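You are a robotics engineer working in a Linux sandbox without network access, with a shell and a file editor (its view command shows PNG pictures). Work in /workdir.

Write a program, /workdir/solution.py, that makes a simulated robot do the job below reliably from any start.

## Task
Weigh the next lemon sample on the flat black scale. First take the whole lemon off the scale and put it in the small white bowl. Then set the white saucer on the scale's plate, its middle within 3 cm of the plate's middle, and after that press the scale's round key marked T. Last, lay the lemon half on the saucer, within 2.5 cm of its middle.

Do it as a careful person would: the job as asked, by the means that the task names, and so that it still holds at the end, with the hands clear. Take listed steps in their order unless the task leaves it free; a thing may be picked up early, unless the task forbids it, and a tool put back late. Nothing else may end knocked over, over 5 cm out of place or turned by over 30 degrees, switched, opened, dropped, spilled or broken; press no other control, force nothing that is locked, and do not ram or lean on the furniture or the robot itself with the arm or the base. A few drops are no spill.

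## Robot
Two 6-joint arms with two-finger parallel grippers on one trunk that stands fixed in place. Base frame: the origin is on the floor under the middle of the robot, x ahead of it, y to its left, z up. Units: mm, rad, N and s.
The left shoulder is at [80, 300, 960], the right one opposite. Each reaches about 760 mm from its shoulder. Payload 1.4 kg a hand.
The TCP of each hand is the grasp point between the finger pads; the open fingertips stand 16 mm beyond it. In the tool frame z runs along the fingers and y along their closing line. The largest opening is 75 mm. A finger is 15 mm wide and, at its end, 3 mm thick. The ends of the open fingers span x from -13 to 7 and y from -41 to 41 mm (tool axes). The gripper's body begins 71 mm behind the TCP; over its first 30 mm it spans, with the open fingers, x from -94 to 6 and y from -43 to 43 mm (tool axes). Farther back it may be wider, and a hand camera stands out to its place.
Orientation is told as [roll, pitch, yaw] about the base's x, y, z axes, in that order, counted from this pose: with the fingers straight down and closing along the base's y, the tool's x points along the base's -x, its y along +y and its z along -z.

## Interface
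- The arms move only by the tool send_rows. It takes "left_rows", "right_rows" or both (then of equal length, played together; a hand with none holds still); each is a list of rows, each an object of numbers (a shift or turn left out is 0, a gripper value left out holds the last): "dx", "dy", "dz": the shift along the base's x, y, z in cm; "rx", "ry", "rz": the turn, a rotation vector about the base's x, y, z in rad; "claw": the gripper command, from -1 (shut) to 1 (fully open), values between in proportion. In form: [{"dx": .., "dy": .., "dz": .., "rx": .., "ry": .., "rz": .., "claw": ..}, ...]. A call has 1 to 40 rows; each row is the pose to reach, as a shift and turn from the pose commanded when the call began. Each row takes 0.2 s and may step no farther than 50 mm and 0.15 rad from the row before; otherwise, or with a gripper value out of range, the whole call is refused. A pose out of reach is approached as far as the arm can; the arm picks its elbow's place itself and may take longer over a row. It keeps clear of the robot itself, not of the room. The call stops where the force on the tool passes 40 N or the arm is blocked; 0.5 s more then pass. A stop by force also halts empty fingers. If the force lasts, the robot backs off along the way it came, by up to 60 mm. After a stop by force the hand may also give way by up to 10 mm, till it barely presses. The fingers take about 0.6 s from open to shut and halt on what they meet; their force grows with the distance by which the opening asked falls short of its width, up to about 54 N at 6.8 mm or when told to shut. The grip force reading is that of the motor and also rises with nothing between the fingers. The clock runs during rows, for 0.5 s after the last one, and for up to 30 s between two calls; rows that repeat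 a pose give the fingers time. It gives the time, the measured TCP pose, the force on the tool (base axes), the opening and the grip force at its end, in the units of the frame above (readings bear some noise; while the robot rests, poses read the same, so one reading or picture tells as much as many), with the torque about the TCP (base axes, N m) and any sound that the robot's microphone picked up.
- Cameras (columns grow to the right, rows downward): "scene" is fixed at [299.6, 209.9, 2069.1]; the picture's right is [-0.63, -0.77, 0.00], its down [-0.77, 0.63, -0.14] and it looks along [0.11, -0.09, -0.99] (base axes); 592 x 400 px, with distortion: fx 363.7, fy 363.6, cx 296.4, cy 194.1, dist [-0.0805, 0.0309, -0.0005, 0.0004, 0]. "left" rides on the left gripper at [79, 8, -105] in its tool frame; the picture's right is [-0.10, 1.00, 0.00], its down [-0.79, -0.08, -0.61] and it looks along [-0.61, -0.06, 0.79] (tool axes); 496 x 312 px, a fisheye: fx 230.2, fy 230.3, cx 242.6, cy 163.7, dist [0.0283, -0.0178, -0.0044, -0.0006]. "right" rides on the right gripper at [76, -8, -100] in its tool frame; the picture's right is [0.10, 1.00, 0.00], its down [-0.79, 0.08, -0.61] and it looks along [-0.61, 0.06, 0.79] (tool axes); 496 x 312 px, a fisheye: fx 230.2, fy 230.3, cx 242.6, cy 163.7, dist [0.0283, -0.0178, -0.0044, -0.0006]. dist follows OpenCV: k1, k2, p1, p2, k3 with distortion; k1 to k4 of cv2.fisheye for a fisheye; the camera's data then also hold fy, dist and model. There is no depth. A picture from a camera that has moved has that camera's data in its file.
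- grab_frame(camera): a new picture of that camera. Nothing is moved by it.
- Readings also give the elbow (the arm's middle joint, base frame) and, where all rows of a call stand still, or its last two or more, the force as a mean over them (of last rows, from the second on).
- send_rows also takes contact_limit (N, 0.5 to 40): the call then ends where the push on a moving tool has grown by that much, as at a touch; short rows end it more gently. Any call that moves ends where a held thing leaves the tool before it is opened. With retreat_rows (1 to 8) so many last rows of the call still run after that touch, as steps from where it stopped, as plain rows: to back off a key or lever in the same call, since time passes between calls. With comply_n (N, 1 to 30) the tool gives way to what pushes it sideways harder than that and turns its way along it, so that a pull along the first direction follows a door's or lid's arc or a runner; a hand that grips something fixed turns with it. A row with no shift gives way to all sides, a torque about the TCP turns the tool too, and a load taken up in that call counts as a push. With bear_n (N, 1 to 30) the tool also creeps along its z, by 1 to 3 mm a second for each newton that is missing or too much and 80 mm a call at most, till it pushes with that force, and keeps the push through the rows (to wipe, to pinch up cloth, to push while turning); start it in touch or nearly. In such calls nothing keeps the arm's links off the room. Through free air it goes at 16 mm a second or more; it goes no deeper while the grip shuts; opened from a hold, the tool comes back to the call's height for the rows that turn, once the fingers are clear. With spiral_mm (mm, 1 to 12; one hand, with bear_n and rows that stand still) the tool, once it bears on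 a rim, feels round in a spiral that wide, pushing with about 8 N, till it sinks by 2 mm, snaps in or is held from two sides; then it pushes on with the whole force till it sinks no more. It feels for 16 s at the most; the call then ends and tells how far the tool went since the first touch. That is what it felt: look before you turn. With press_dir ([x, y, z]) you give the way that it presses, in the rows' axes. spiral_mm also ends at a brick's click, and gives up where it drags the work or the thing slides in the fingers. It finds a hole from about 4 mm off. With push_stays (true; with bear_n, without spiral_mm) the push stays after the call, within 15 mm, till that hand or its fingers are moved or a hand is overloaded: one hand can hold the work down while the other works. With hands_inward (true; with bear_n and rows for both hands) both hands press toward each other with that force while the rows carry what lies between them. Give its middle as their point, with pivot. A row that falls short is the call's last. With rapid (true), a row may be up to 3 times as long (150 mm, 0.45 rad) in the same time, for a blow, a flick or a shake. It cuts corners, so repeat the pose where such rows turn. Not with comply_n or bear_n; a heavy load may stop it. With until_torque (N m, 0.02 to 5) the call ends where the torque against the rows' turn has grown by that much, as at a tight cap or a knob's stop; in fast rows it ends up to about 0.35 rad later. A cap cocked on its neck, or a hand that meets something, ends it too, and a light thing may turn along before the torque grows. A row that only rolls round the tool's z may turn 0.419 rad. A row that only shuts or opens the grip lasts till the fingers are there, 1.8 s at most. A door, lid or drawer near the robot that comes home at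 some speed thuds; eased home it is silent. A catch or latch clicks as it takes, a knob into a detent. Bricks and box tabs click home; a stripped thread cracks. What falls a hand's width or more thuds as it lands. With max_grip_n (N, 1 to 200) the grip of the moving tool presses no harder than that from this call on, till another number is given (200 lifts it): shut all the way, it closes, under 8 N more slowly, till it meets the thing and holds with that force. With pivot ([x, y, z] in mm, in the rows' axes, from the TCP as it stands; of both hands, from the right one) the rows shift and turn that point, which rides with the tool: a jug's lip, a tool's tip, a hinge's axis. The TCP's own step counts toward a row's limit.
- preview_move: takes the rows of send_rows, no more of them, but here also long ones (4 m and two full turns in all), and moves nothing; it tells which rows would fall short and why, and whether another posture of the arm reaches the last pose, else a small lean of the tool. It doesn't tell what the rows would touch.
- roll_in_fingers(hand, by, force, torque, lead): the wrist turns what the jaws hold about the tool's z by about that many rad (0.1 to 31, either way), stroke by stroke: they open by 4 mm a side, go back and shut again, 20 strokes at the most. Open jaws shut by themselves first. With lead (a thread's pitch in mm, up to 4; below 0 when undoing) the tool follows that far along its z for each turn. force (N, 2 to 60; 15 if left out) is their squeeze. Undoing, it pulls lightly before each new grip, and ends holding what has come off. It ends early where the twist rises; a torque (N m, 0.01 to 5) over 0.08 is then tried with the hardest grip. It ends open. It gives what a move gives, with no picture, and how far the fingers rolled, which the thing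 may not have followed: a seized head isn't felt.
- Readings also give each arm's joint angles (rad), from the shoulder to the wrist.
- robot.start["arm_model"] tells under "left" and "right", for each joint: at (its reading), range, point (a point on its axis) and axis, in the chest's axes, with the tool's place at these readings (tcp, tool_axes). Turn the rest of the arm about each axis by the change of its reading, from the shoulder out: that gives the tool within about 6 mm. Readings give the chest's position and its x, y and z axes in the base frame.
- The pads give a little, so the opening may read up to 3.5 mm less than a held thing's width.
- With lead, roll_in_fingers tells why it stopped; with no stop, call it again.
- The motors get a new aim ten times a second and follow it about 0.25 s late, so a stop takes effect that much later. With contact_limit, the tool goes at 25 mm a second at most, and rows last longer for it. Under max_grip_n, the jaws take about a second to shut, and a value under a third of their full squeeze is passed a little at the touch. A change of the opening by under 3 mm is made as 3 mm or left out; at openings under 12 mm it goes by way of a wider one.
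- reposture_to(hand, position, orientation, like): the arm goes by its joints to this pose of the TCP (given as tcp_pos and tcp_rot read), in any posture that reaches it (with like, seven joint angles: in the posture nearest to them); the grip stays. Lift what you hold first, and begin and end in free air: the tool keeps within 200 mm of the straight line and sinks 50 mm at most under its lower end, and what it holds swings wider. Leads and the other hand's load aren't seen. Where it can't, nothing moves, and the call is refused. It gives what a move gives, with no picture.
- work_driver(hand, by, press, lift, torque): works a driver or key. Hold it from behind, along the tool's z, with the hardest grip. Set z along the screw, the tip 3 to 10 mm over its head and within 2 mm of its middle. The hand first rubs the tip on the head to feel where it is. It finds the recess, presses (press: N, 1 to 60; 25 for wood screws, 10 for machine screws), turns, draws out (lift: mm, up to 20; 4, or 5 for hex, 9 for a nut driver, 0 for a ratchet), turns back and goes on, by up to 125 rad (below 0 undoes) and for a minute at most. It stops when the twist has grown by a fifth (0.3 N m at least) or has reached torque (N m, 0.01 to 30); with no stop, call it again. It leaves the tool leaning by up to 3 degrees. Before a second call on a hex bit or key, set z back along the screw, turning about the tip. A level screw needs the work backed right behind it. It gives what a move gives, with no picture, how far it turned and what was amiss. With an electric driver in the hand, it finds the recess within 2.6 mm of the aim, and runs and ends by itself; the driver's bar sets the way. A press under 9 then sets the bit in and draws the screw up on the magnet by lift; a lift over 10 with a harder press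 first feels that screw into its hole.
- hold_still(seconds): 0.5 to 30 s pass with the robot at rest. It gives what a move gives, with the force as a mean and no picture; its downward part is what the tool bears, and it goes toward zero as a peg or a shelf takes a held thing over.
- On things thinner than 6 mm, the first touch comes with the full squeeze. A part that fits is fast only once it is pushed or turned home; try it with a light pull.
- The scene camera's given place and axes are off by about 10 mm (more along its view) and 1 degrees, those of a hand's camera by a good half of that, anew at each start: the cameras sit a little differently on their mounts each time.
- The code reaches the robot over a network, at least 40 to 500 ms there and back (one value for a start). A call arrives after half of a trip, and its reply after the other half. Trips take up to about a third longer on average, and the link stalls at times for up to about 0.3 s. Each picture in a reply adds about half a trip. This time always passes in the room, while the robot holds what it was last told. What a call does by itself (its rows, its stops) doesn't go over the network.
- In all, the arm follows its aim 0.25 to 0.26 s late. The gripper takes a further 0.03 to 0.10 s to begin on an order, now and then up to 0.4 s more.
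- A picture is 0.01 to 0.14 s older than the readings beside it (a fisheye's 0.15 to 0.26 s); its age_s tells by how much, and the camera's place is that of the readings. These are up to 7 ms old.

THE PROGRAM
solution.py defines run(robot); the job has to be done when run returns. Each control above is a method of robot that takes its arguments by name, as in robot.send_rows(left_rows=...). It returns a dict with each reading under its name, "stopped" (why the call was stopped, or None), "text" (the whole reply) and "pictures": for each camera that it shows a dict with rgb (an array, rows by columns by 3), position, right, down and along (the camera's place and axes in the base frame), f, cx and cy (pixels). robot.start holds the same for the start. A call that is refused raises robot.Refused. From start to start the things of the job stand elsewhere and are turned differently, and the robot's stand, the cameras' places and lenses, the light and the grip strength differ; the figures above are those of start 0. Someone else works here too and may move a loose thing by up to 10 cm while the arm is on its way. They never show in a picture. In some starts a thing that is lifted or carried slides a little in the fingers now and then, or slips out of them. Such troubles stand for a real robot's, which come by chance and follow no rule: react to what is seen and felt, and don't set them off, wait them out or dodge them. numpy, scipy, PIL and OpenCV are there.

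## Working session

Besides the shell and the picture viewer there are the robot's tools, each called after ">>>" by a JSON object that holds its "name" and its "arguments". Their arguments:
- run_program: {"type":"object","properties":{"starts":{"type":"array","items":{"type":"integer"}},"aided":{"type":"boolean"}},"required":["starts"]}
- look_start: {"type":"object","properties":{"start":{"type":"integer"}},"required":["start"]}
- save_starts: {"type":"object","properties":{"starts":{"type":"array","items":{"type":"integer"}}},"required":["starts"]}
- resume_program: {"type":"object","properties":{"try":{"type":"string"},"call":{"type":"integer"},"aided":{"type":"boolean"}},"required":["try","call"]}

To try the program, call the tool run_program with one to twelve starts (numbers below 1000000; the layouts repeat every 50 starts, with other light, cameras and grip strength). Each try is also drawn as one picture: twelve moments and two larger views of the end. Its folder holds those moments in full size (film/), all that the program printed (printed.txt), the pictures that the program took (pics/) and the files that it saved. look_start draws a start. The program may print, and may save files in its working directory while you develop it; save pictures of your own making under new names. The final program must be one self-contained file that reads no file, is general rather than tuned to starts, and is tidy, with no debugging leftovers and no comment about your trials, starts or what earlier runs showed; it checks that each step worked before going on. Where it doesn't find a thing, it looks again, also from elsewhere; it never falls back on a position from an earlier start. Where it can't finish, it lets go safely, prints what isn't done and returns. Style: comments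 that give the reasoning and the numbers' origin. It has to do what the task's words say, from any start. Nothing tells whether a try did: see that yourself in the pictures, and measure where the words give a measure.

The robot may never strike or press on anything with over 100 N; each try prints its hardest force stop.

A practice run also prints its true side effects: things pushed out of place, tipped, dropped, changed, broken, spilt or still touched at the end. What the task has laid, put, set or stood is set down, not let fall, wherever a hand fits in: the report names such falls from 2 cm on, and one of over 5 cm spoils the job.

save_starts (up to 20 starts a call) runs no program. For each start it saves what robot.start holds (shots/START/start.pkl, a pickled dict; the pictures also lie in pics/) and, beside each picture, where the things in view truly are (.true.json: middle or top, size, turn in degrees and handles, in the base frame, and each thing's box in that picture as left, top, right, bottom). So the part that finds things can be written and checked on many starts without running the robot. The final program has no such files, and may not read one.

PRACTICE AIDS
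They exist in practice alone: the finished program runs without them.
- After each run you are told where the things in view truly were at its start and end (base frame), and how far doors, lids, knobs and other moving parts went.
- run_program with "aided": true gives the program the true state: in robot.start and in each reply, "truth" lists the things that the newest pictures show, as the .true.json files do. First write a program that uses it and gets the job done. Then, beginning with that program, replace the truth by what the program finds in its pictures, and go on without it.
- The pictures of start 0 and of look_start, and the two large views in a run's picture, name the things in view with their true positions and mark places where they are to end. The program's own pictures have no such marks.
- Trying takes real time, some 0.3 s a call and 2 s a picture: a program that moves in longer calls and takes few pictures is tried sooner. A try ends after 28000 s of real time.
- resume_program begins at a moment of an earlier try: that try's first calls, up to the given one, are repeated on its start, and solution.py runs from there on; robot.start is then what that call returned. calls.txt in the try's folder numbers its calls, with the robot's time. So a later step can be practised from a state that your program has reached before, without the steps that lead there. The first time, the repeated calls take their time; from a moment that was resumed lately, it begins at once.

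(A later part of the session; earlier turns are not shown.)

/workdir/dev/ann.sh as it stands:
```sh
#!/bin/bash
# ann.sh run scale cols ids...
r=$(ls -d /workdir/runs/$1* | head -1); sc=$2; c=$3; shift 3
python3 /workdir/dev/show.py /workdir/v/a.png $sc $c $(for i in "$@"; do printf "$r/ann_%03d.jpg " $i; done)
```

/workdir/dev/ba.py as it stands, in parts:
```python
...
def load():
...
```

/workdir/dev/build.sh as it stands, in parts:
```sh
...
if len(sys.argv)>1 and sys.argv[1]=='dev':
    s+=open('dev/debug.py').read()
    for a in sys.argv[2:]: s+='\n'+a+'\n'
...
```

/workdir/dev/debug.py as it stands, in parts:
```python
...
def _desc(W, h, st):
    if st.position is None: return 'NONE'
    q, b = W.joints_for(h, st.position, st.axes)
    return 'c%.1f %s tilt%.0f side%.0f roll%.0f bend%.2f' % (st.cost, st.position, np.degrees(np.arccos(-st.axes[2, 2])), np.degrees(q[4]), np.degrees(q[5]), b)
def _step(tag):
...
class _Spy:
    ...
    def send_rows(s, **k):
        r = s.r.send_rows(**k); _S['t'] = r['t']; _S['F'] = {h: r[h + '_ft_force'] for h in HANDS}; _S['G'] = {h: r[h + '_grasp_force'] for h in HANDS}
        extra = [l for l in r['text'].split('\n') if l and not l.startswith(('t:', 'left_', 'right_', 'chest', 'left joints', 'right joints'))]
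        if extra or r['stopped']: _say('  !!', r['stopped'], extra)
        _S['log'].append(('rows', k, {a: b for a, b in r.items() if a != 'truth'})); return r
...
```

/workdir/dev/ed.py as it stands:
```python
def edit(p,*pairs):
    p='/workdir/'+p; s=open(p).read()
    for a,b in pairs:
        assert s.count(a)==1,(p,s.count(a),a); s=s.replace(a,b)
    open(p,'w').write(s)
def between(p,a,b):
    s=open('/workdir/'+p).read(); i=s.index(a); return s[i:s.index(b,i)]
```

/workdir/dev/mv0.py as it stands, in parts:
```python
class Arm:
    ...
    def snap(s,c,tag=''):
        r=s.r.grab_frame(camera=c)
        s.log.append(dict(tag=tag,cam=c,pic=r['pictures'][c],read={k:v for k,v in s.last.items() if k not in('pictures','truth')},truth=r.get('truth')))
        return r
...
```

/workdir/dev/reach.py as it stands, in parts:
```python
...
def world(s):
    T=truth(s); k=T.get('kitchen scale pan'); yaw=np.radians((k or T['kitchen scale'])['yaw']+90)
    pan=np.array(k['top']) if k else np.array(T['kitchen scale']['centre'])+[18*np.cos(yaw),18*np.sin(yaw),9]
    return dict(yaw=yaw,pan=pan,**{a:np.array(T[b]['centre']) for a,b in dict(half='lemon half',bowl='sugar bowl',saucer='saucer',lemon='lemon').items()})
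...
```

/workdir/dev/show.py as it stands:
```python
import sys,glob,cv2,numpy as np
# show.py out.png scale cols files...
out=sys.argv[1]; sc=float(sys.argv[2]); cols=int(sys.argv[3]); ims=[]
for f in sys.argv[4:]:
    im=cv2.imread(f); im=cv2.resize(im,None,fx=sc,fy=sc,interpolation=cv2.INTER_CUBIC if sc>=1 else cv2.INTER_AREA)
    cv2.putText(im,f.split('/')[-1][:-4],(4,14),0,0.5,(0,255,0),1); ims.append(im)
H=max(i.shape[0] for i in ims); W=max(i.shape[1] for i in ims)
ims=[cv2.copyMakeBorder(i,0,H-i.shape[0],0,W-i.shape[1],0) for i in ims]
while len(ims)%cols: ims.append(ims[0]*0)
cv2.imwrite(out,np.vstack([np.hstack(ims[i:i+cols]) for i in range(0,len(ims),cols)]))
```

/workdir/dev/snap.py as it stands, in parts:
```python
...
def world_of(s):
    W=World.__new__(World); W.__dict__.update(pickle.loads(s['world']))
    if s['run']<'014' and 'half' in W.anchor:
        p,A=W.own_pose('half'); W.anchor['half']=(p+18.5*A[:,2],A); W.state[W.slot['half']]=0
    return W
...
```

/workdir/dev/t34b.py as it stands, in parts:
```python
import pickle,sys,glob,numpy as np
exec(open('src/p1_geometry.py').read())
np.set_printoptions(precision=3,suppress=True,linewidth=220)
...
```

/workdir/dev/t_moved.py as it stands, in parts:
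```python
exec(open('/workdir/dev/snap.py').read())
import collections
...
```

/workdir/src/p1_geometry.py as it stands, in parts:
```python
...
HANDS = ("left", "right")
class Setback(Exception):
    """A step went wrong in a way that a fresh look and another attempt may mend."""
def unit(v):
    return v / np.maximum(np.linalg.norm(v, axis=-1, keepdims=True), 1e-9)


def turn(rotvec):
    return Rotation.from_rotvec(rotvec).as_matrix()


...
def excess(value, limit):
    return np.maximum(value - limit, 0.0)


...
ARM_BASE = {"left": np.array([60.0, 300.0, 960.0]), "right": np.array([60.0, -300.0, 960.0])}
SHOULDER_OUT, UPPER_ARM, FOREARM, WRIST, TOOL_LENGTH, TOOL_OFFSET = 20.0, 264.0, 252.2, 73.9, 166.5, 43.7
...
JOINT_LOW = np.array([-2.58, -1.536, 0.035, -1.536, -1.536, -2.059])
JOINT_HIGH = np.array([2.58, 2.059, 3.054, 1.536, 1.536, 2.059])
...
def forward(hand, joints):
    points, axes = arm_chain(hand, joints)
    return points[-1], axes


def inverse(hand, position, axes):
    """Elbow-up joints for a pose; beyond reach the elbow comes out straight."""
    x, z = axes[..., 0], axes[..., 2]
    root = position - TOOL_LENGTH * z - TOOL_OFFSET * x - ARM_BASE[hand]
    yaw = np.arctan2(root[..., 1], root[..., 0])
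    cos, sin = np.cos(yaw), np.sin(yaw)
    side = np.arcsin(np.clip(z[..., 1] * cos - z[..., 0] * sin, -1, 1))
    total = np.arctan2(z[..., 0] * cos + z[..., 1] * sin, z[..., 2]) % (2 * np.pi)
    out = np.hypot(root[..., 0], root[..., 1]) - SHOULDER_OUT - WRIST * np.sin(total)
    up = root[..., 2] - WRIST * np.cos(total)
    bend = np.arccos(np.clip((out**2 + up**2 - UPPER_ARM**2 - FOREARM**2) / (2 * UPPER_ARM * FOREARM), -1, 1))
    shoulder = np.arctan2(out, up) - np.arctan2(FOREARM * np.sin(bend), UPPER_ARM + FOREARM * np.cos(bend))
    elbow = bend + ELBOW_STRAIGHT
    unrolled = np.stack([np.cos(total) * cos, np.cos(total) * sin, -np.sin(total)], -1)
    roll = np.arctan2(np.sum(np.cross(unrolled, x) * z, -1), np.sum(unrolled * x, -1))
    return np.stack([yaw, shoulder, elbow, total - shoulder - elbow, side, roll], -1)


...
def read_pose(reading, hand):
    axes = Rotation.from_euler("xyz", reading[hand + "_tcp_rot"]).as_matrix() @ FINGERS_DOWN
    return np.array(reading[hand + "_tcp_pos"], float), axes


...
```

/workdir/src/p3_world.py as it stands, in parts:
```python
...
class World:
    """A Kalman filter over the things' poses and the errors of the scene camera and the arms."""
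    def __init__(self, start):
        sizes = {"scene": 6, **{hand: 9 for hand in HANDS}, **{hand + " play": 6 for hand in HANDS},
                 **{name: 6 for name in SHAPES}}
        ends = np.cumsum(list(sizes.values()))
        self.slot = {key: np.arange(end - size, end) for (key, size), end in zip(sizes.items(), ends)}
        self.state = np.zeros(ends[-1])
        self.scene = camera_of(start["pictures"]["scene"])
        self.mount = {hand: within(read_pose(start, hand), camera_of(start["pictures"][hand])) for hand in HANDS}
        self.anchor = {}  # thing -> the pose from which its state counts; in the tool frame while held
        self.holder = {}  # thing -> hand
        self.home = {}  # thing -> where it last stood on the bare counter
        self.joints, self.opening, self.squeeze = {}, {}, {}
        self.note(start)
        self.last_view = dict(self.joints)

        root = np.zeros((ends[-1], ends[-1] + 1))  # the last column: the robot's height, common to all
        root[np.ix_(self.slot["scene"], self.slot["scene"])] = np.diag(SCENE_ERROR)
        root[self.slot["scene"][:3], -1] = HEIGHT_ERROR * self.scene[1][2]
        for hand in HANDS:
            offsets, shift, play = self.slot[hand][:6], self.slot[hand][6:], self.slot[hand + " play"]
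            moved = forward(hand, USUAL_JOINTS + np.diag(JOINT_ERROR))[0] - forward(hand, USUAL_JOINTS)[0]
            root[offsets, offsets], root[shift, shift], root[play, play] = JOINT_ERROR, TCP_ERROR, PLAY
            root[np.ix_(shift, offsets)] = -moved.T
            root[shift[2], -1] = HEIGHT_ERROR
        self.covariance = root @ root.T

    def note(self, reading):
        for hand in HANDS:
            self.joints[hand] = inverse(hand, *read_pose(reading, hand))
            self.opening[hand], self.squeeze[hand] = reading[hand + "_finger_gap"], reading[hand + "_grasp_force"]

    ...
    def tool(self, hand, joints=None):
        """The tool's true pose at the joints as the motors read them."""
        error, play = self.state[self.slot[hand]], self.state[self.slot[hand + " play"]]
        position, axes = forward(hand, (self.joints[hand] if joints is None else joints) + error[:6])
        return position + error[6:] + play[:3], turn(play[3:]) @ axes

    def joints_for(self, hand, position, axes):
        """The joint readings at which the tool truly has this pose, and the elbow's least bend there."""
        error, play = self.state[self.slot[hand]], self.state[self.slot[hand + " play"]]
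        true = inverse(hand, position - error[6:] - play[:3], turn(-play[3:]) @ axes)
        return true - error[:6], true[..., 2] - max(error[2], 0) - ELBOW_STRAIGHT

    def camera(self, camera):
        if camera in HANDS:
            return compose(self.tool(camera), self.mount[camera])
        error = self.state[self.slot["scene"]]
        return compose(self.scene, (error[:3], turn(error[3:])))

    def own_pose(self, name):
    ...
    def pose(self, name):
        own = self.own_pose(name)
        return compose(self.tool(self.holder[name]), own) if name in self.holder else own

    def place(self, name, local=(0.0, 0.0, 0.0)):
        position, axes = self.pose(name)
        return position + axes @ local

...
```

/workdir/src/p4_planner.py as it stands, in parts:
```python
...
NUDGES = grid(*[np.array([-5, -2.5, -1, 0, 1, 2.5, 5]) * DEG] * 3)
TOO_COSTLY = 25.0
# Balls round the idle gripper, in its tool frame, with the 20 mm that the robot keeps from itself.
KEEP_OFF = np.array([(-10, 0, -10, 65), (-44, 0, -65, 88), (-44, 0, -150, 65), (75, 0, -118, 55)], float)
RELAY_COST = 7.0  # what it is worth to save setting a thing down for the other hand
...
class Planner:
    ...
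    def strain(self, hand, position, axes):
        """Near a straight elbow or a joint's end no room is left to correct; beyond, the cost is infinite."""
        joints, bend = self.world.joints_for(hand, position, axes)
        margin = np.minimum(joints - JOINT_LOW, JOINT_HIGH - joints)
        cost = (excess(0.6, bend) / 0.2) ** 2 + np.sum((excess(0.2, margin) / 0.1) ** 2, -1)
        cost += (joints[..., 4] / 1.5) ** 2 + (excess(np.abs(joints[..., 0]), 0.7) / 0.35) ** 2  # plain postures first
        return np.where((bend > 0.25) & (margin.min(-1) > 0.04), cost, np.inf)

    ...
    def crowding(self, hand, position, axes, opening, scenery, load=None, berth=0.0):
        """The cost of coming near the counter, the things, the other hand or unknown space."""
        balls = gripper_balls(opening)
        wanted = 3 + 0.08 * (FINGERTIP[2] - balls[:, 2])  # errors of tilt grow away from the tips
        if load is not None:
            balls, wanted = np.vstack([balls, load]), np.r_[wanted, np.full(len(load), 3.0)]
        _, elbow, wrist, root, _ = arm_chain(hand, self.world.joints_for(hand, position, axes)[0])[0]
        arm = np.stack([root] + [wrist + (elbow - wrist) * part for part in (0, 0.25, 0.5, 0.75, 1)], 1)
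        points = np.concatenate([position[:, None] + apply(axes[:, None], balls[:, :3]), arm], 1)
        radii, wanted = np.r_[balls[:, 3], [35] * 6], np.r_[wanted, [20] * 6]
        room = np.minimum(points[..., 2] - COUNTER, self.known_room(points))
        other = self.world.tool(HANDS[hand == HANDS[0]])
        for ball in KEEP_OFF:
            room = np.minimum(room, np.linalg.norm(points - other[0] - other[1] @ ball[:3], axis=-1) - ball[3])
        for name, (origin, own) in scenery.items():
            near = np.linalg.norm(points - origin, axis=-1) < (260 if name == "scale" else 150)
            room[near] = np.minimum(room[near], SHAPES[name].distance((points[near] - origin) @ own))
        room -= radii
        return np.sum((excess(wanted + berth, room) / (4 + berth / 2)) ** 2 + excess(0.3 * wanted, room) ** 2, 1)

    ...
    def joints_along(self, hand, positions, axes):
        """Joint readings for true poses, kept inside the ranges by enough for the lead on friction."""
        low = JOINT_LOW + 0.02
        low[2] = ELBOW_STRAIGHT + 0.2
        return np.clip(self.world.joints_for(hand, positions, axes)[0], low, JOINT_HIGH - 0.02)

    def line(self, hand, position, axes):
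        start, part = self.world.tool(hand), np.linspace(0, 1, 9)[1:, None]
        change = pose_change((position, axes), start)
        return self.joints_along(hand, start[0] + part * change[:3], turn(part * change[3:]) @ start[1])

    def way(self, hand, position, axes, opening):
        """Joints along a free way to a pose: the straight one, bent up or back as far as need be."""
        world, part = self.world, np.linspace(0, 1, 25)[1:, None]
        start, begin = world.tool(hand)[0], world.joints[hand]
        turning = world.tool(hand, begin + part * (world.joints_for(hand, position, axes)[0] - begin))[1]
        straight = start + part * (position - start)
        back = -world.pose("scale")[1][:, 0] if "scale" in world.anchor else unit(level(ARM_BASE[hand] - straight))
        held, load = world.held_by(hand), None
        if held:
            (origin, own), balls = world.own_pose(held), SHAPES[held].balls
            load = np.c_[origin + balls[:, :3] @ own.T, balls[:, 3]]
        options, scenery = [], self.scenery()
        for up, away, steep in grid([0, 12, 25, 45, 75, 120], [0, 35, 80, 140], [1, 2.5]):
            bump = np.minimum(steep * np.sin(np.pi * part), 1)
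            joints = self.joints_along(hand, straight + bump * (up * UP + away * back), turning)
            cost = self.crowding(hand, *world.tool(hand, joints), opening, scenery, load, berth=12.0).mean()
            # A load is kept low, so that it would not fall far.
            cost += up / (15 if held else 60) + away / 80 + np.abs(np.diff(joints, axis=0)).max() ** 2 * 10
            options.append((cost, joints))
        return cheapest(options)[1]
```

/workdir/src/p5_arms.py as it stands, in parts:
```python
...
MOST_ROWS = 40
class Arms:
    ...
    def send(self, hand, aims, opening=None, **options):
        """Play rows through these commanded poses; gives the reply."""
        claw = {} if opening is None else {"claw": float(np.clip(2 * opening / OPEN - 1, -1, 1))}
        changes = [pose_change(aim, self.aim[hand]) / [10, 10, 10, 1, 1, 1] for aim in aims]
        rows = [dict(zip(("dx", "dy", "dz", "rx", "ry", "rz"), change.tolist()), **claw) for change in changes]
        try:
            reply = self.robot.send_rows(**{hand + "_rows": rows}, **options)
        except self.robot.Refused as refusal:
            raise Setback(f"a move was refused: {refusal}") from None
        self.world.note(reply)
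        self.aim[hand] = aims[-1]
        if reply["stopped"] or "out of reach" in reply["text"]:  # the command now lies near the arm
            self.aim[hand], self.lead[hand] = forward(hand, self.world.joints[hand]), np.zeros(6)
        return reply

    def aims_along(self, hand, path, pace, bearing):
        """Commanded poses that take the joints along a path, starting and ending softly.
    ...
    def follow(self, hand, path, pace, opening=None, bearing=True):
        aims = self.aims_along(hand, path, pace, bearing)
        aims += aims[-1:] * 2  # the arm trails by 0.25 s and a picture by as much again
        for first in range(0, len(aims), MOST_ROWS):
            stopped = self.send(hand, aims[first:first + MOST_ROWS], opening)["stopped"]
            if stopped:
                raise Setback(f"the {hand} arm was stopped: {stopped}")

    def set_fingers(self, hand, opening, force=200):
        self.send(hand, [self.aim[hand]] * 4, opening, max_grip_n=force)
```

```bash
cd /workdir; grep -E "pressed|text width|!!|SETBACK" runs/015_start{29,30,31,33,36,37,38,39,40}/trace.txt | cut -c10-160; sed -n '/PUT RIGHT LEMON/,/PICK/p' runs/015_start30/trace.txt | cut -c1-230; python3 - <<'E'
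import pickle
start,log=pickle.load(open('/workdir/runs/015_start30/log.pkl','rb'))
print([list(r) for k,a,r in log if k=='pic'][1])
E
cat dev/t_plan.py; cat dev/ed.py
```

```text
start29/trace.txt:[160.7]   !! None ['heard: click']
start29/trace.txt:[160.7]   pressed F [5.5, 3.1, 6.6] tip-key [ 0.1 -0.7 -1.8]
start29/trace.txt:[165.2]   text width 28.0
start30/trace.txt:[173.0]   !! None ['heard: click']
start30/trace.txt:[173.0]   pressed F [4.2, 2.8, 7.0] tip-key [ 1.  -0.1 -3.3]
start30/trace.txt:[177.9]   text width 28.0
start31/trace.txt:[192.6]   !! None ['heard: click']
start31/trace.txt:[192.6]   pressed F [1.6, 0.4, 3.2] tip-key [ 0.2  0.4 -0.8]
start31/trace.txt:[197.7]   text width 28.0
start33/trace.txt:[ 92.8] SETBACK the saucer is not as it was
start33/trace.txt:[179.5]   !! None ['heard: click']
start33/trace.txt:[179.5]   pressed F [4.9, 2.7, 4.7] tip-key [ 0.6  0.3 -2.7]
start33/trace.txt:[184.1]   text width 28.0
start36/trace.txt:[148.7]   !! None ['heard: click']
start36/trace.txt:[148.7]   pressed F [3.6, 3.3, 5.1] tip-key [ 0.7  0.5 -1.4]
start36/trace.txt:[153.0]   text width 28.0
start37/trace.txt:[171.6]   !! None ['heard: click']
start37/trace.txt:[171.6]   pressed F [5.3, 1.1, 4.1] tip-key [-0.2 -0.5 -3.3]
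start37/trace.txt:[176.8]   text width 28.0
start38/trace.txt:[164.6]   !! None ['heard: click']
start38/trace.txt:[164.6]   pressed F [3.7, 2.8, 4.1] tip-key [ 0.3 -1.3 -1.7]
start38/trace.txt:[169.3]   text width 29.0
start39/trace.txt:[166.5]   !! None ['heard: click']
start39/trace.txt:[166.5]   pressed F [4.9, 2.1, 6.4] tip-key [ 0.3 -0.2 -1.9]
start39/trace.txt:[171.4]   text width 29.0
start40/trace.txt:[106.0] SETBACK the saucer is not as it was
start40/trace.txt:[176.4]   !! None ['heard: click']
start40/trace.txt:[176.4]   pressed F [3.1, 1.6, 4.9] tip-key [-0.1  0.4 -2.2]
start40/trace.txt:[180.7]   text width 29.0
[ 77.7] PUT RIGHT LEMON 
[ 77.7]   plan put c3.2 [ 616.9 -273.   964.9] tilt36 side12 roll-8 bend0.62 
[ 85.8]   travel right [ 616.9 -273.  1014.9] err [ 0.7 -0.9 -1.8]
[ 85.8]   view 9 right saucer:h half:s(32,89)[-3.5 -0.9  0.4] scale:h lemon:s(52,79)[-4.2 -1.4  0.6] bowl:s(91,100)[-7.2 -3.   1. ]
[ 85.8]      in hand lemon [-8.1  0.5  2.7] axis [-70.9  10.8  69.7] tilt 95.5
[ 85.8]   plan put c3.4 [ 617.4 -276.2  964.4] tilt35 side10 roll-10 bend0.60 
[ 88.1]   glide right [ 617.4 -276.2 1014.4] err [-1.2  0.9  0.5] [0.3 0.2 0. ] F [1.5, -1.2, 0.4]
[ 88.1]   view 10 right saucer:h half:h(29,100) scale:h lemon:s(55,87)[-4.4  0.4 -0.1] bowl:s(89,96)[-7.2 -1.6  0.9]
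[ 88.1]      in hand lemon [-8.4  0.7  3.1] axis [-71.3  10.6  69.3] tilt 95.9
[ 88.1]   plan put c3.5 [ 617.  -275.2  964.4] tilt35 side10 roll-9 bend0.61 
[ 91.2]   glide right [ 617.  -275.2  974.4] err [ 0.3 -1.3 -3.7] [-0.5 -0.1  0.1] F [-5.1, -1.4, -4.2]
[ 91.2]   view 11 right saucer:h half:s(30,94)[-3.4 -0.9  0.3] scale:h lemon:h(64,56) bowl:s(68,92)[-6.8 -1.3  0.8]
[ 91.2]      in hand lemon [-8.4  0.7  3.1] axis [-71.3  10.6  69.3] tilt 98.7
[ 91.2]   plan put c3.5 [ 617.5 -274.9  964.3] tilt35 side10 roll-9 bend0.61 
[ 91.2] LET_GO RIGHT LEMON 
[ 95.8]   fingers right 66 -> 64.5 force 0.0
[ 99.2]   glide right [ 597.9 -279.6 1015.3] err [-1.  -0.6  6.3] [-0.  -0.4 -0.1] F [-2.3, 0.0, -2.1]
[104.8]   travel right [ 260. -300. 1040.] err [-0.4  0.7 -0.4]
[104.8] SURVEY  
[104.8]   view 12 scene saucer:s(100,100)[ 7.6 -3.2  0.1] bowl:s(80,100)[-0.2  0.2  1.3] lemon:s(100,93)[ 0.8  1.5 -0.5] half:s(100,100)[2.5 0.5 0.4] scale:s(100,100)[ 4.5 -1.2  0. ]
[104.8] PICK LEFT SAUCER c0.2 [489.9 234.3 943.1] tilt66 side6 roll-92 bend2.37
['stopped', 'text', 'taken', 'truth', 'pictures']
exec(open('/workdir/dev/lib.py').read())
np.set_printoptions(precision=0)
def true_world(s):
    d=TT.load(s); T=TT.truth(s); W=World(d)
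    k=T.get('kitchen scale pan') or T['kitchen scale']; yaw=np.radians(k['yaw']+90); A=lying(UPRIGHT,yaw)
    key=np.array(T['kitchen scale tare button']['centre'])*[1,1,0]+941*UP
    W.reset('scale',(key-A@SCALE.key,A),spread(1,1,1,1))
    for n in N: W.reset(n,(true_place(T,n),lying(SHAPES[n].rests[0],yaw+np.pi/2)),spread(1,1,1,1))
    for h in HANDS: W.joints[h]=inverse(h,level(ARM_BASE[h])+[200,0,1040],leaning(0,20*DEG))
    W.note_homes(); return W
def desc(W,h,st):
    q,b=W.joints_for(h,st.position,st.axes); return 'c%.1f tilt%.0f side%.0f roll%.0f bend%.2f'%(st.cost,np.degrees(np.arccos(-st.axes[2,2])),np.degrees(q[4]),np.degrees(q[5]),b)
if __name__=='__main__':
  for s in map(int,sys.argv[2:]):
    W=true_world(s); P=Planner(W)
    for h in HANDS: W.state[W.slot[h][6]]=-float(sys.argv[1])
    for n in('lemon','saucer','half'):
        if n=='half':
            h,st=min(((h,P.press(h)) for h in HANDS),key=lambda a:a[1].cost); print(s,'press',h[0],desc(W,h,st) if st.cost<99 else 'NONE')
        for leg in range(3):
            t=time.time()
            try: h,pick,g=P.route(n,GOALS[n])
            except Setback as e: print(s,n,'NONE'); break
            grip=within((pick.position,pick.axes),W.pose(n)); put=P.put(h,n,grip,g)
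            print(s,n,h[0],'%.1fs'%(time.time()-t),'RELAY %s'%g.point if g.taker else '','pick',desc(W,h,pick),'| put',desc(W,h,put),'theta %.0f'%np.degrees(tilt_of(put.axes@grip[1][:,2])))
            pose=compose((put.position,put.axes),grip); a=pose[1][:,2]
            W.reset(n,W.resting(n,*pose)[0],spread(1,1,1,1))
            if not g.taker: break
def edit(p,*pairs):
    p='/workdir/'+p; s=open(p).read()
    for a,b in pairs:
        assert s.count(a)==1,(p,s.count(a),a); s=s.replace(a,b)
    open(p,'w').write(s)
def between(p,a,b):
    s=open('/workdir/'+p).read(); i=s.index(a); return s[i:s.index(b,i)]
```

```bash
cd /workdir; python3 - <<'E'
import pickle,glob,numpy as np
exec(''.join(open(p).read() for p in sorted(glob.glob('src/p[1-3]*.py'))))
np.set_printoptions(precision=1,suppress=True,linewidth=220)
d='runs/015_start30'
start,log=pickle.load(open(d+'/log.pkl','rb'))
snaps=pickle.load(open(d+'/snaps.pkl','rb'))
W=World.__new__(World); W.__dict__=pickle.loads(snaps[11]['world'])
print(W.place('bowl'))
for k,a,r in log:
    if k=='rows' and 85<r['t']<100: print(r['t'],W.tool('right',inverse('right',*read_pose(r,'right')))[0],r['right_ft_force'],r['right_moment'],r['right_finger_gap'])
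for s in snaps[9:13]: print(s['i'],s['truth']['sugar bowl']['centre'] if 'sugar bowl' in s['truth'] else None,s['truth']['lemon']['centre'])
E
dev/ann.sh 015_start30 1.3 2 9 10 11 12
```

```text
[ 628.7 -272.4  920.3]
85.8 [ 616.4 -271.5 1015.1] [3.8, 0.2, 1.6] [0.01, 0.0, 0.07] 52.5
88.1 [ 616.6 -276.4 1015.4] [1.5, -1.2, 0.4] [0.05, 0.04, 0.01] 52.5
91.2 [ 617.6 -276.9  971. ] [-5.1, -1.4, -4.2] [-0.03, -0.02, 0.03] 52.5
94.0 [ 616.4 -274.7  958.6] [6.5, 0.2, 0.8] [-0.02, 0.05, 0.02] 52.5
95.8 [ 617.3 -274.6  958.7] [6.0, -0.9, 1.1] [-0.01, -0.03, 0.03] 64.5
99.2 [ 596.9 -280.2 1021.6] [-2.3, 0.0, -2.1] [-0.04, -0.04, -0.05] 66.6
9 [636.0, -271.0, 941.0] [628.0, -267.0, 1017.0]
10 [636.0, -271.0, 941.0] [629.0, -274.0, 1018.0]
11 [636.0, -271.0, 941.0] [630.0, -274.0, 973.0]
12 [619.0, -271.0, 941.0] [615.0, -276.0, 953.0]
```

View /workdir/v/a.png

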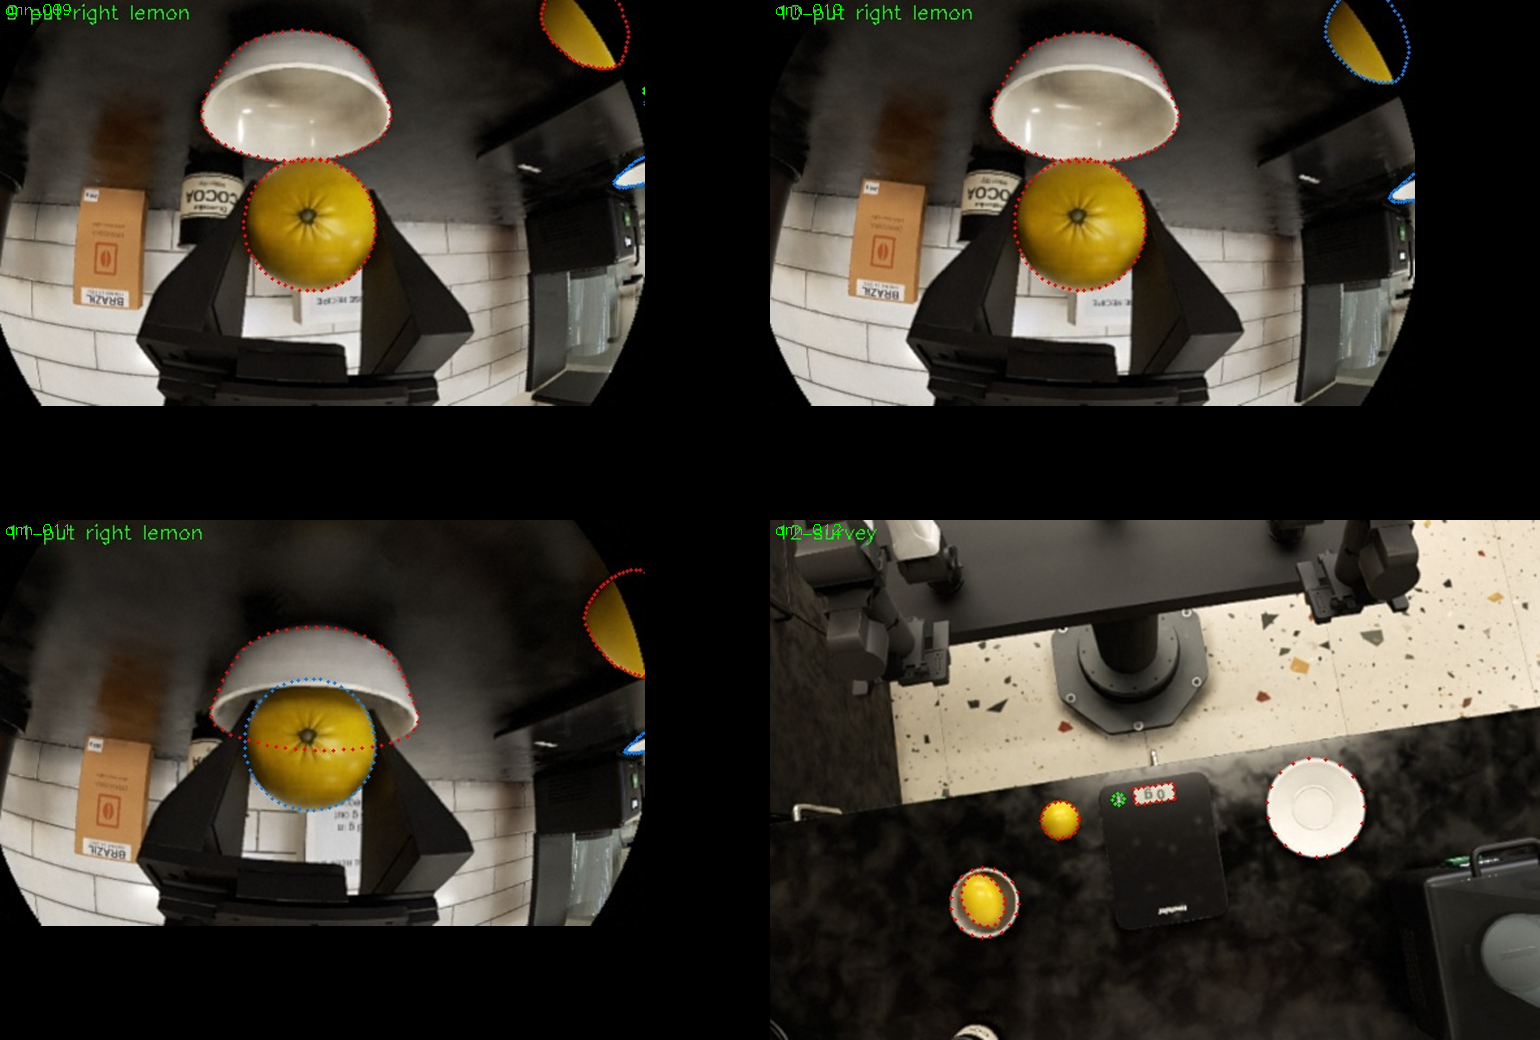

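```bash
cd /workdir; cp -r src src_bak_015; python3 - <<'E'
exec(open('dev/ed.py').read())
edit('src/p1_geometry.py',
(between('src/p1_geometry.py','def inverse(hand','    bend = np.arccos'),
'''def wrist_place(hand, position, axes):
    """For a pose: the arm's yaw, the tilt of its wrist link, and how far out and up from the shoulder the wrist is."""
    x, z = axes[..., 0], axes[..., 2]
    root = position - TOOL_LENGTH * z - TOOL_OFFSET * x - ARM_BASE[hand]
    yaw = np.arctan2(root[..., 1], root[..., 0])
    total = np.arctan2(z[..., 0] * np.cos(yaw) + z[..., 1] * np.sin(yaw), z[..., 2]) % (2 * np.pi)
    out = np.hypot(root[..., 0], root[..., 1]) - SHOULDER_OUT - WRIST * np.sin(total)
    return yaw, total, out, root[..., 2] - WRIST * np.cos(total)


def stretch(hand, position, axes):
    """The line from the shoulder to the wrist that a pose takes."""
    yaw, _, out, up = wrist_place(hand, position, axes)
    return np.stack([out * np.cos(yaw), out * np.sin(yaw), up], -1)


def inverse(hand, position, axes):
    """Elbow-up joints for a pose; beyond reach the elbow comes out straight."""
    x, z = axes[..., 0], axes[..., 2]
    yaw, total, out, up = wrist_place(hand, position, axes)
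    cos, sin = np.cos(yaw), np.sin(yaw)
    side = np.arcsin(np.clip(z[..., 1] * cos - z[..., 0] * sin, -1, 1))
'''))
edit('src/p3_world.py',
(between('src/p3_world.py','    def joints_for(','    def camera('),
'''    def joints_for(self, hand, position, axes):
        """The joint readings at which the tool truly has this pose."""
        error, play = self.state[self.slot[hand]], self.state[self.slot[hand + " play"]]
        return inverse(hand, position - error[6:] - play[:3], turn(-play[3:]) @ axes) - error[:6]

    def reach_left(self, hand, position, axes):
        """How much farther the arm could stretch: neither the true arm nor the one that is read may come straight."""
        shift = self.state[self.slot[hand][6:]] + self.state[self.slot[hand + " play"][:3]]
        lengths = np.linalg.norm([stretch(hand, position, axes), stretch(hand, position - shift, axes)], axis=-1)
        return self.reach[hand] - lengths.max(0)

'''),
('''        self.joints, self.opening, self.squeeze = {}, {}, {}
''','''        self.reach = dict.fromkeys(HANDS, UPPER_ARM + FOREARM)
        self.joints, self.opening, self.squeeze = {}, {}, {}
'''))
edit('src/p4_planner.py',
('''        joints, bend = self.world.joints_for(hand, position, axes)
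        margin = np.minimum(joints - JOINT_LOW, JOINT_HIGH - joints)
''','''        joints, spare = self.world.joints_for(hand, position, axes), self.world.reach_left(hand, position, axes)
        margin = np.minimum(joints - JOINT_LOW, JOINT_HIGH - joints)
        bend = np.sqrt(8 * excess(spare, 0) / (UPPER_ARM + FOREARM))
'''),
('''np.where((bend > 0.25) & (margin''','''np.where((spare > LEAST_SPARE) & (margin'''),
('''self.world.joints_for(hand, position, axes)[0])[0]''','''self.world.joints_for(hand, position, axes))[0]'''),
('''world.joints_for(hand, position, axes)[0] - begin''','''world.joints_for(hand, position, axes) - begin'''),
(between('src/p4_planner.py','        """Joint readings for true poses','    def line('),
'''        """Joint readings for true poses, drawn into reach and into the ranges by enough for the lead on friction."""
        beyond = excess(LEAST_SPARE, self.world.reach_left(hand, positions, axes))
        positions = positions - beyond[:, None] * unit(stretch(hand, positions, axes))
        return np.clip(self.world.joints_for(hand, positions, axes), JOINT_LOW + 0.02, JOINT_HIGH - 0.02)

'''),
('''TOO_COSTLY = 25.0
''','''TOO_COSTLY = 25.0
LEAST_SPARE = 4.0  # mm of reach that are never used: they leave the elbow bent by 0.25 rad
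'''))
edit('src/p5_arms.py',
(between('src/p5_arms.py','        if reply["stopped"] or "out','        return reply'),
'''        if reply["stopped"] or "out of reach" in reply["text"]:  # the command is now where the arm comes to rest
            self.world.note(self.robot.hold_still(seconds=0.5))
            for halted in {hand, *(other for other in HANDS if other in (reply["stopped"] or ""))}:
                self.aim[halted], self.lead[halted] = forward(halted, self.world.joints[halted]), np.zeros(6)
'''),
(between('src/p5_arms.py','        aims = self.aims_along(hand, path','    def set_fingers'),
'''        world, aims = self.world, self.aims_along(hand, path, pace, bearing)
        aims += aims[-1:] * 2  # the arm trails by 0.25 s and a picture by as much again
        for first in range(0, len(aims), MOST_ROWS):
            part = aims[first:first + MOST_ROWS]
            stopped = self.send(hand, part, opening)["stopped"]
            # A hand that lies far from where it is read may be told blocked though it has got to its aim.
            if not stopped or "blocked" in stopped and np.linalg.norm(self.aim[hand][0] - part[-1][0]) < 20:
                continue
            # A straight arm reads its own friction as a large force; so this one is shorter than was thought.
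            if "force" in stopped and world.reach_left(hand, *world.tool(hand, path)).min() < 20:
                world.reach[hand] -= 6
            raise Setback(f"the {hand} arm was stopped: {stopped}")

'''))
edit('dev/debug.py',('q, b = W.joints_for(h, st.position, st.axes)','q, b = W.joints_for(h, st.position, st.axes), W.reach_left(h, st.position, st.axes)'),("bend%.2f' % (st.cost","spare%.0f' % (st.cost"),
("""'left joints', 'right joints'))""","""'left joints', 'right joints', 'stops so far'))"""))
edit('dev/t_plan.py',('q,b=W.joints_for(h,st.position,st.axes);','q,b=W.joints_for(h,st.position,st.axes),W.reach_left(h,st.position,st.axes);'),('bend%.2f','spare%.0f'))
edit('dev/snap.py',("    if s['run']<'014'","    W.__dict__.setdefault('reach',dict.fromkeys(HANDS,UPPER_ARM+FOREARM))\n    if s['run']<'014'"))
E
cat dev/lib.py | head -20; dev/build.sh dev "MOST_ROUNDS = 14"; python3 dev/t_plan.py 0 34 32 35 48 37; python3 dev/t_plan.py 12 34 32 35 48 37
```

```text
import sys,time,pickle,os; sys.path.insert(0,'/workdir/dev')
import glob
exec(''.join(open(p).read()+'\n\n' for p in sorted(glob.glob('/workdir/src/p*.py'))))
import truth as TT
N=dict(lemon='lemon',half='lemon half',bowl='sugar bowl',saucer='saucer')
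np.set_printoptions(precision=1,suppress=True,linewidth=200)
def true_place(T,n):
    if n=='scale': return np.array(T['kitchen scale tare button']['centre'])+[0,0,2]
    return np.array(T[N[n]]['centre'])-[0,0,dict(lemon=0,half=0,bowl=21.5,saucer=9.5)[n]]
def est_place(W,n): return W.place(n,SCALE.key) if n=='scale' else W.place(n)
def draw(W,view,scale=2):
    im=cv2.resize(view.rgb[...,::-1].astype(np.uint8),None,fx=scale,fy=scale,interpolation=cv2.INTER_CUBIC)
    m=cv2.resize(view.mask,None,fx=scale,fy=scale,interpolation=cv2.INTER_NEAREST)
    cs,_=cv2.findContours((m>.5).astype(np.uint8),cv2.RETR_LIST,cv2.CHAIN_APPROX_NONE); cv2.drawContours(im,cs,-1,(255,128,0),1)
    def dots(P,c):
        for u,v in view.project(P[unit(P)[:,2]>0.2]): cv2.circle(im,(int(round((u+.5)*scale-.5)),int(round((v+.5)*scale-.5))),1,c,-1)
    cam=W.camera(view.camera)
    for n in W.anchor:
        pose=within(cam,W.pose(n))
        if unit(pose[0])[2]<0.3: continue
34 lemon r 6.7s  pick c1.6 tilt57 side36 roll-50 spare23 | put c1.5 tilt48 side-7 roll6 spare23 theta 93
34 saucer l 0.1s  pick c0.3 tilt66 side-4 roll92 spare361 | put c0.0 tilt66 side5 roll88 spare168 theta 0
34 press r c0.9 tilt27 side0 roll-0 spare24
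34 half r 0.7s  pick c0.3 tilt45 side0 roll-0 spare175 | put c0.8 tilt51 side0 roll-0 spare20 theta 6
32 lemon l 10.2s  pick c1.1 tilt57 side-53 roll73 spare20 | put c1.9 tilt57 side8 roll-5 spare28 theta 91
32 saucer l 0.1s  pick c0.3 tilt66 side4 roll-92 spare379 | put c0.0 tilt66 side5 roll-92 spare246 theta 0
32 press l c0.7 tilt21 side-0 roll0 spare27
32 half r 1.6s  pick c1.9 tilt48 side-1 roll-7 spare177 | put c3.8 tilt57 side7 roll-12 spare13 theta 9
35 lemon r 4.9s  pick c3.2 tilt63 side31 roll-48 spare20 | put c0.8 tilt45 side6 roll-6 spare17 theta 98
35 saucer l 0.1s  pick c0.3 tilt66 side4 roll-92 spare342 | put c0.0 tilt66 side-5 roll-88 spare176 theta 0
35 press l c1.3 tilt36 side-0 roll0 spare28
35 half r 2.8s  pick c0.3 tilt45 side0 roll-0 spare175 | put c7.3 tilt60 side16 roll-9 spare12 theta 15
48 lemon r 4.3s  pick c4.7 tilt63 side23 roll-42 spare9 | put c0.5 tilt45 side-0 roll0 spare24 theta 95
48 saucer l 0.1s  pick c0.3 tilt66 side4 roll-92 spare323 | put c0.0 tilt66 side5 roll-92 spare194 theta 0
48 press l c1.2 tilt33 side-0 roll0 spare31
48 half r 1.1s RELAY [  40. -160.  -18.] pick c0.3 tilt42 side0 roll-0 spare58 | put c0.0 tilt42 side-0 roll0 spare55 theta 0
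48 half l 0.6s  pick c0.7 tilt48 side-0 roll0 spare24 | put c0.0 tilt48 side0 roll-0 spare29 theta 0
37 lemon r 1.2s  pick c1.8 tilt57 side42 roll-59 spare24 | put c0.7 tilt42 side0 roll-0 spare68 theta 98
37 saucer l 0.1s  pick c0.3 tilt66 side4 roll-92 spare349 | put c0.0 tilt66 side-4 roll-88 spare101 theta 0
37 press r c0.8 tilt24 side0 roll-0 spare27
37 half r 0.7s  pick c0.3 tilt42 side-0 roll0 spare148 | put c0.6 tilt45 side-0 roll0 spare14 theta 3
34 lemon r 5.6s  pick c1.7 tilt60 side38 roll-49 spare22 | put c1.6 tilt51 side-14 roll11 spare21 theta 92
34 saucer l 0.1s  pick c0.3 tilt66 side4 roll-92 spare350 | put c0.0 tilt66 side5 roll-92 spare163 theta 0
34 press r c1.0 tilt30 side0 roll-1 spare28
34 half r 1.1s  pick c1.9 tilt48 side1 roll7 spare179 | put c0.8 tilt54 side-14 roll18 spare19 theta 6
32 lemon l 9.3s  pick c1.2 tilt54 side-46 roll64 spare25 | put c2.0 tilt57 side7 roll-5 spare19 theta 96
32 saucer l 0.1s  pick c0.3 tilt66 side-4 roll92 spare369 | put c0.0 tilt66 side6 roll88 spare230 theta 0
32 press l c0.8 tilt24 side-0 roll1 spare31
32 half r 1.4s  pick c0.5 tilt48 side0 roll-0 spare167 | put c6.1 tilt60 side9 roll-5 spare13 theta 12
35 lemon r 5.0s  pick c3.9 tilt63 side24 roll-43 spare18 | put c1.3 tilt48 side13 roll-12 spare15 theta 91
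35 saucer l 0.1s  pick c0.3 tilt66 side-4 roll92 spare331 | put c0.0 tilt66 side5 roll88 spare165 theta 0
35 press l c1.5 tilt39 side-0 roll1 spare32
35 half r 2.9s  pick c1.9 tilt48 side-0 roll-7 spare178 | put c6.3 tilt60 side8 roll-19 spare11 theta 13
48 lemon r 5.0s  pick c7.1 tilt63 side15 roll-38 spare5 | put c0.9 tilt48 side0 roll-0 spare26 theta 89
48 saucer l 0.1s  pick c0.3 tilt66 side-4 roll92 spare312 | put c0.0 tilt66 side5 roll88 spare178 theta 0
48 press l c1.2 tilt33 side-0 roll1 spare22
48 half r 0.8s RELAY [  40. -160.  -18.] pick c0.3 tilt39 side0 roll-0 spare35 | put c0.0 tilt39 side0 roll-0 spare32 theta 0
48 half l 0.4s  pick c1.0 tilt48 side-1 roll0 spare15 | put c0.1 tilt48 side-0 roll0 spare19 theta 0
37 lemon r 0.9s  pick c1.9 tilt60 side45 roll-57 spare23 | put c0.9 tilt42 side-0 roll0 spare58 theta 100
37 saucer l 0.1s  pick c0.3 tilt66 side4 roll-92 spare338 | put c0.0 tilt66 side5 roll-92 spare96 theta 0
37 press r c0.9 tilt27 side0 roll-0 spare30
37 half r 0.5s  pick c0.3 tilt45 side0 roll-0 spare151 | put c0.4 tilt48 side0 roll-0 spare16 theta 3
```

```bash
cd /workdir; (OMP_NUM_THREADS=1 nohup python3 dev/t_plan.py 18 $(seq 0 49) > v/plan18.txt 2>&1 &); echo started
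```

```text
started
```

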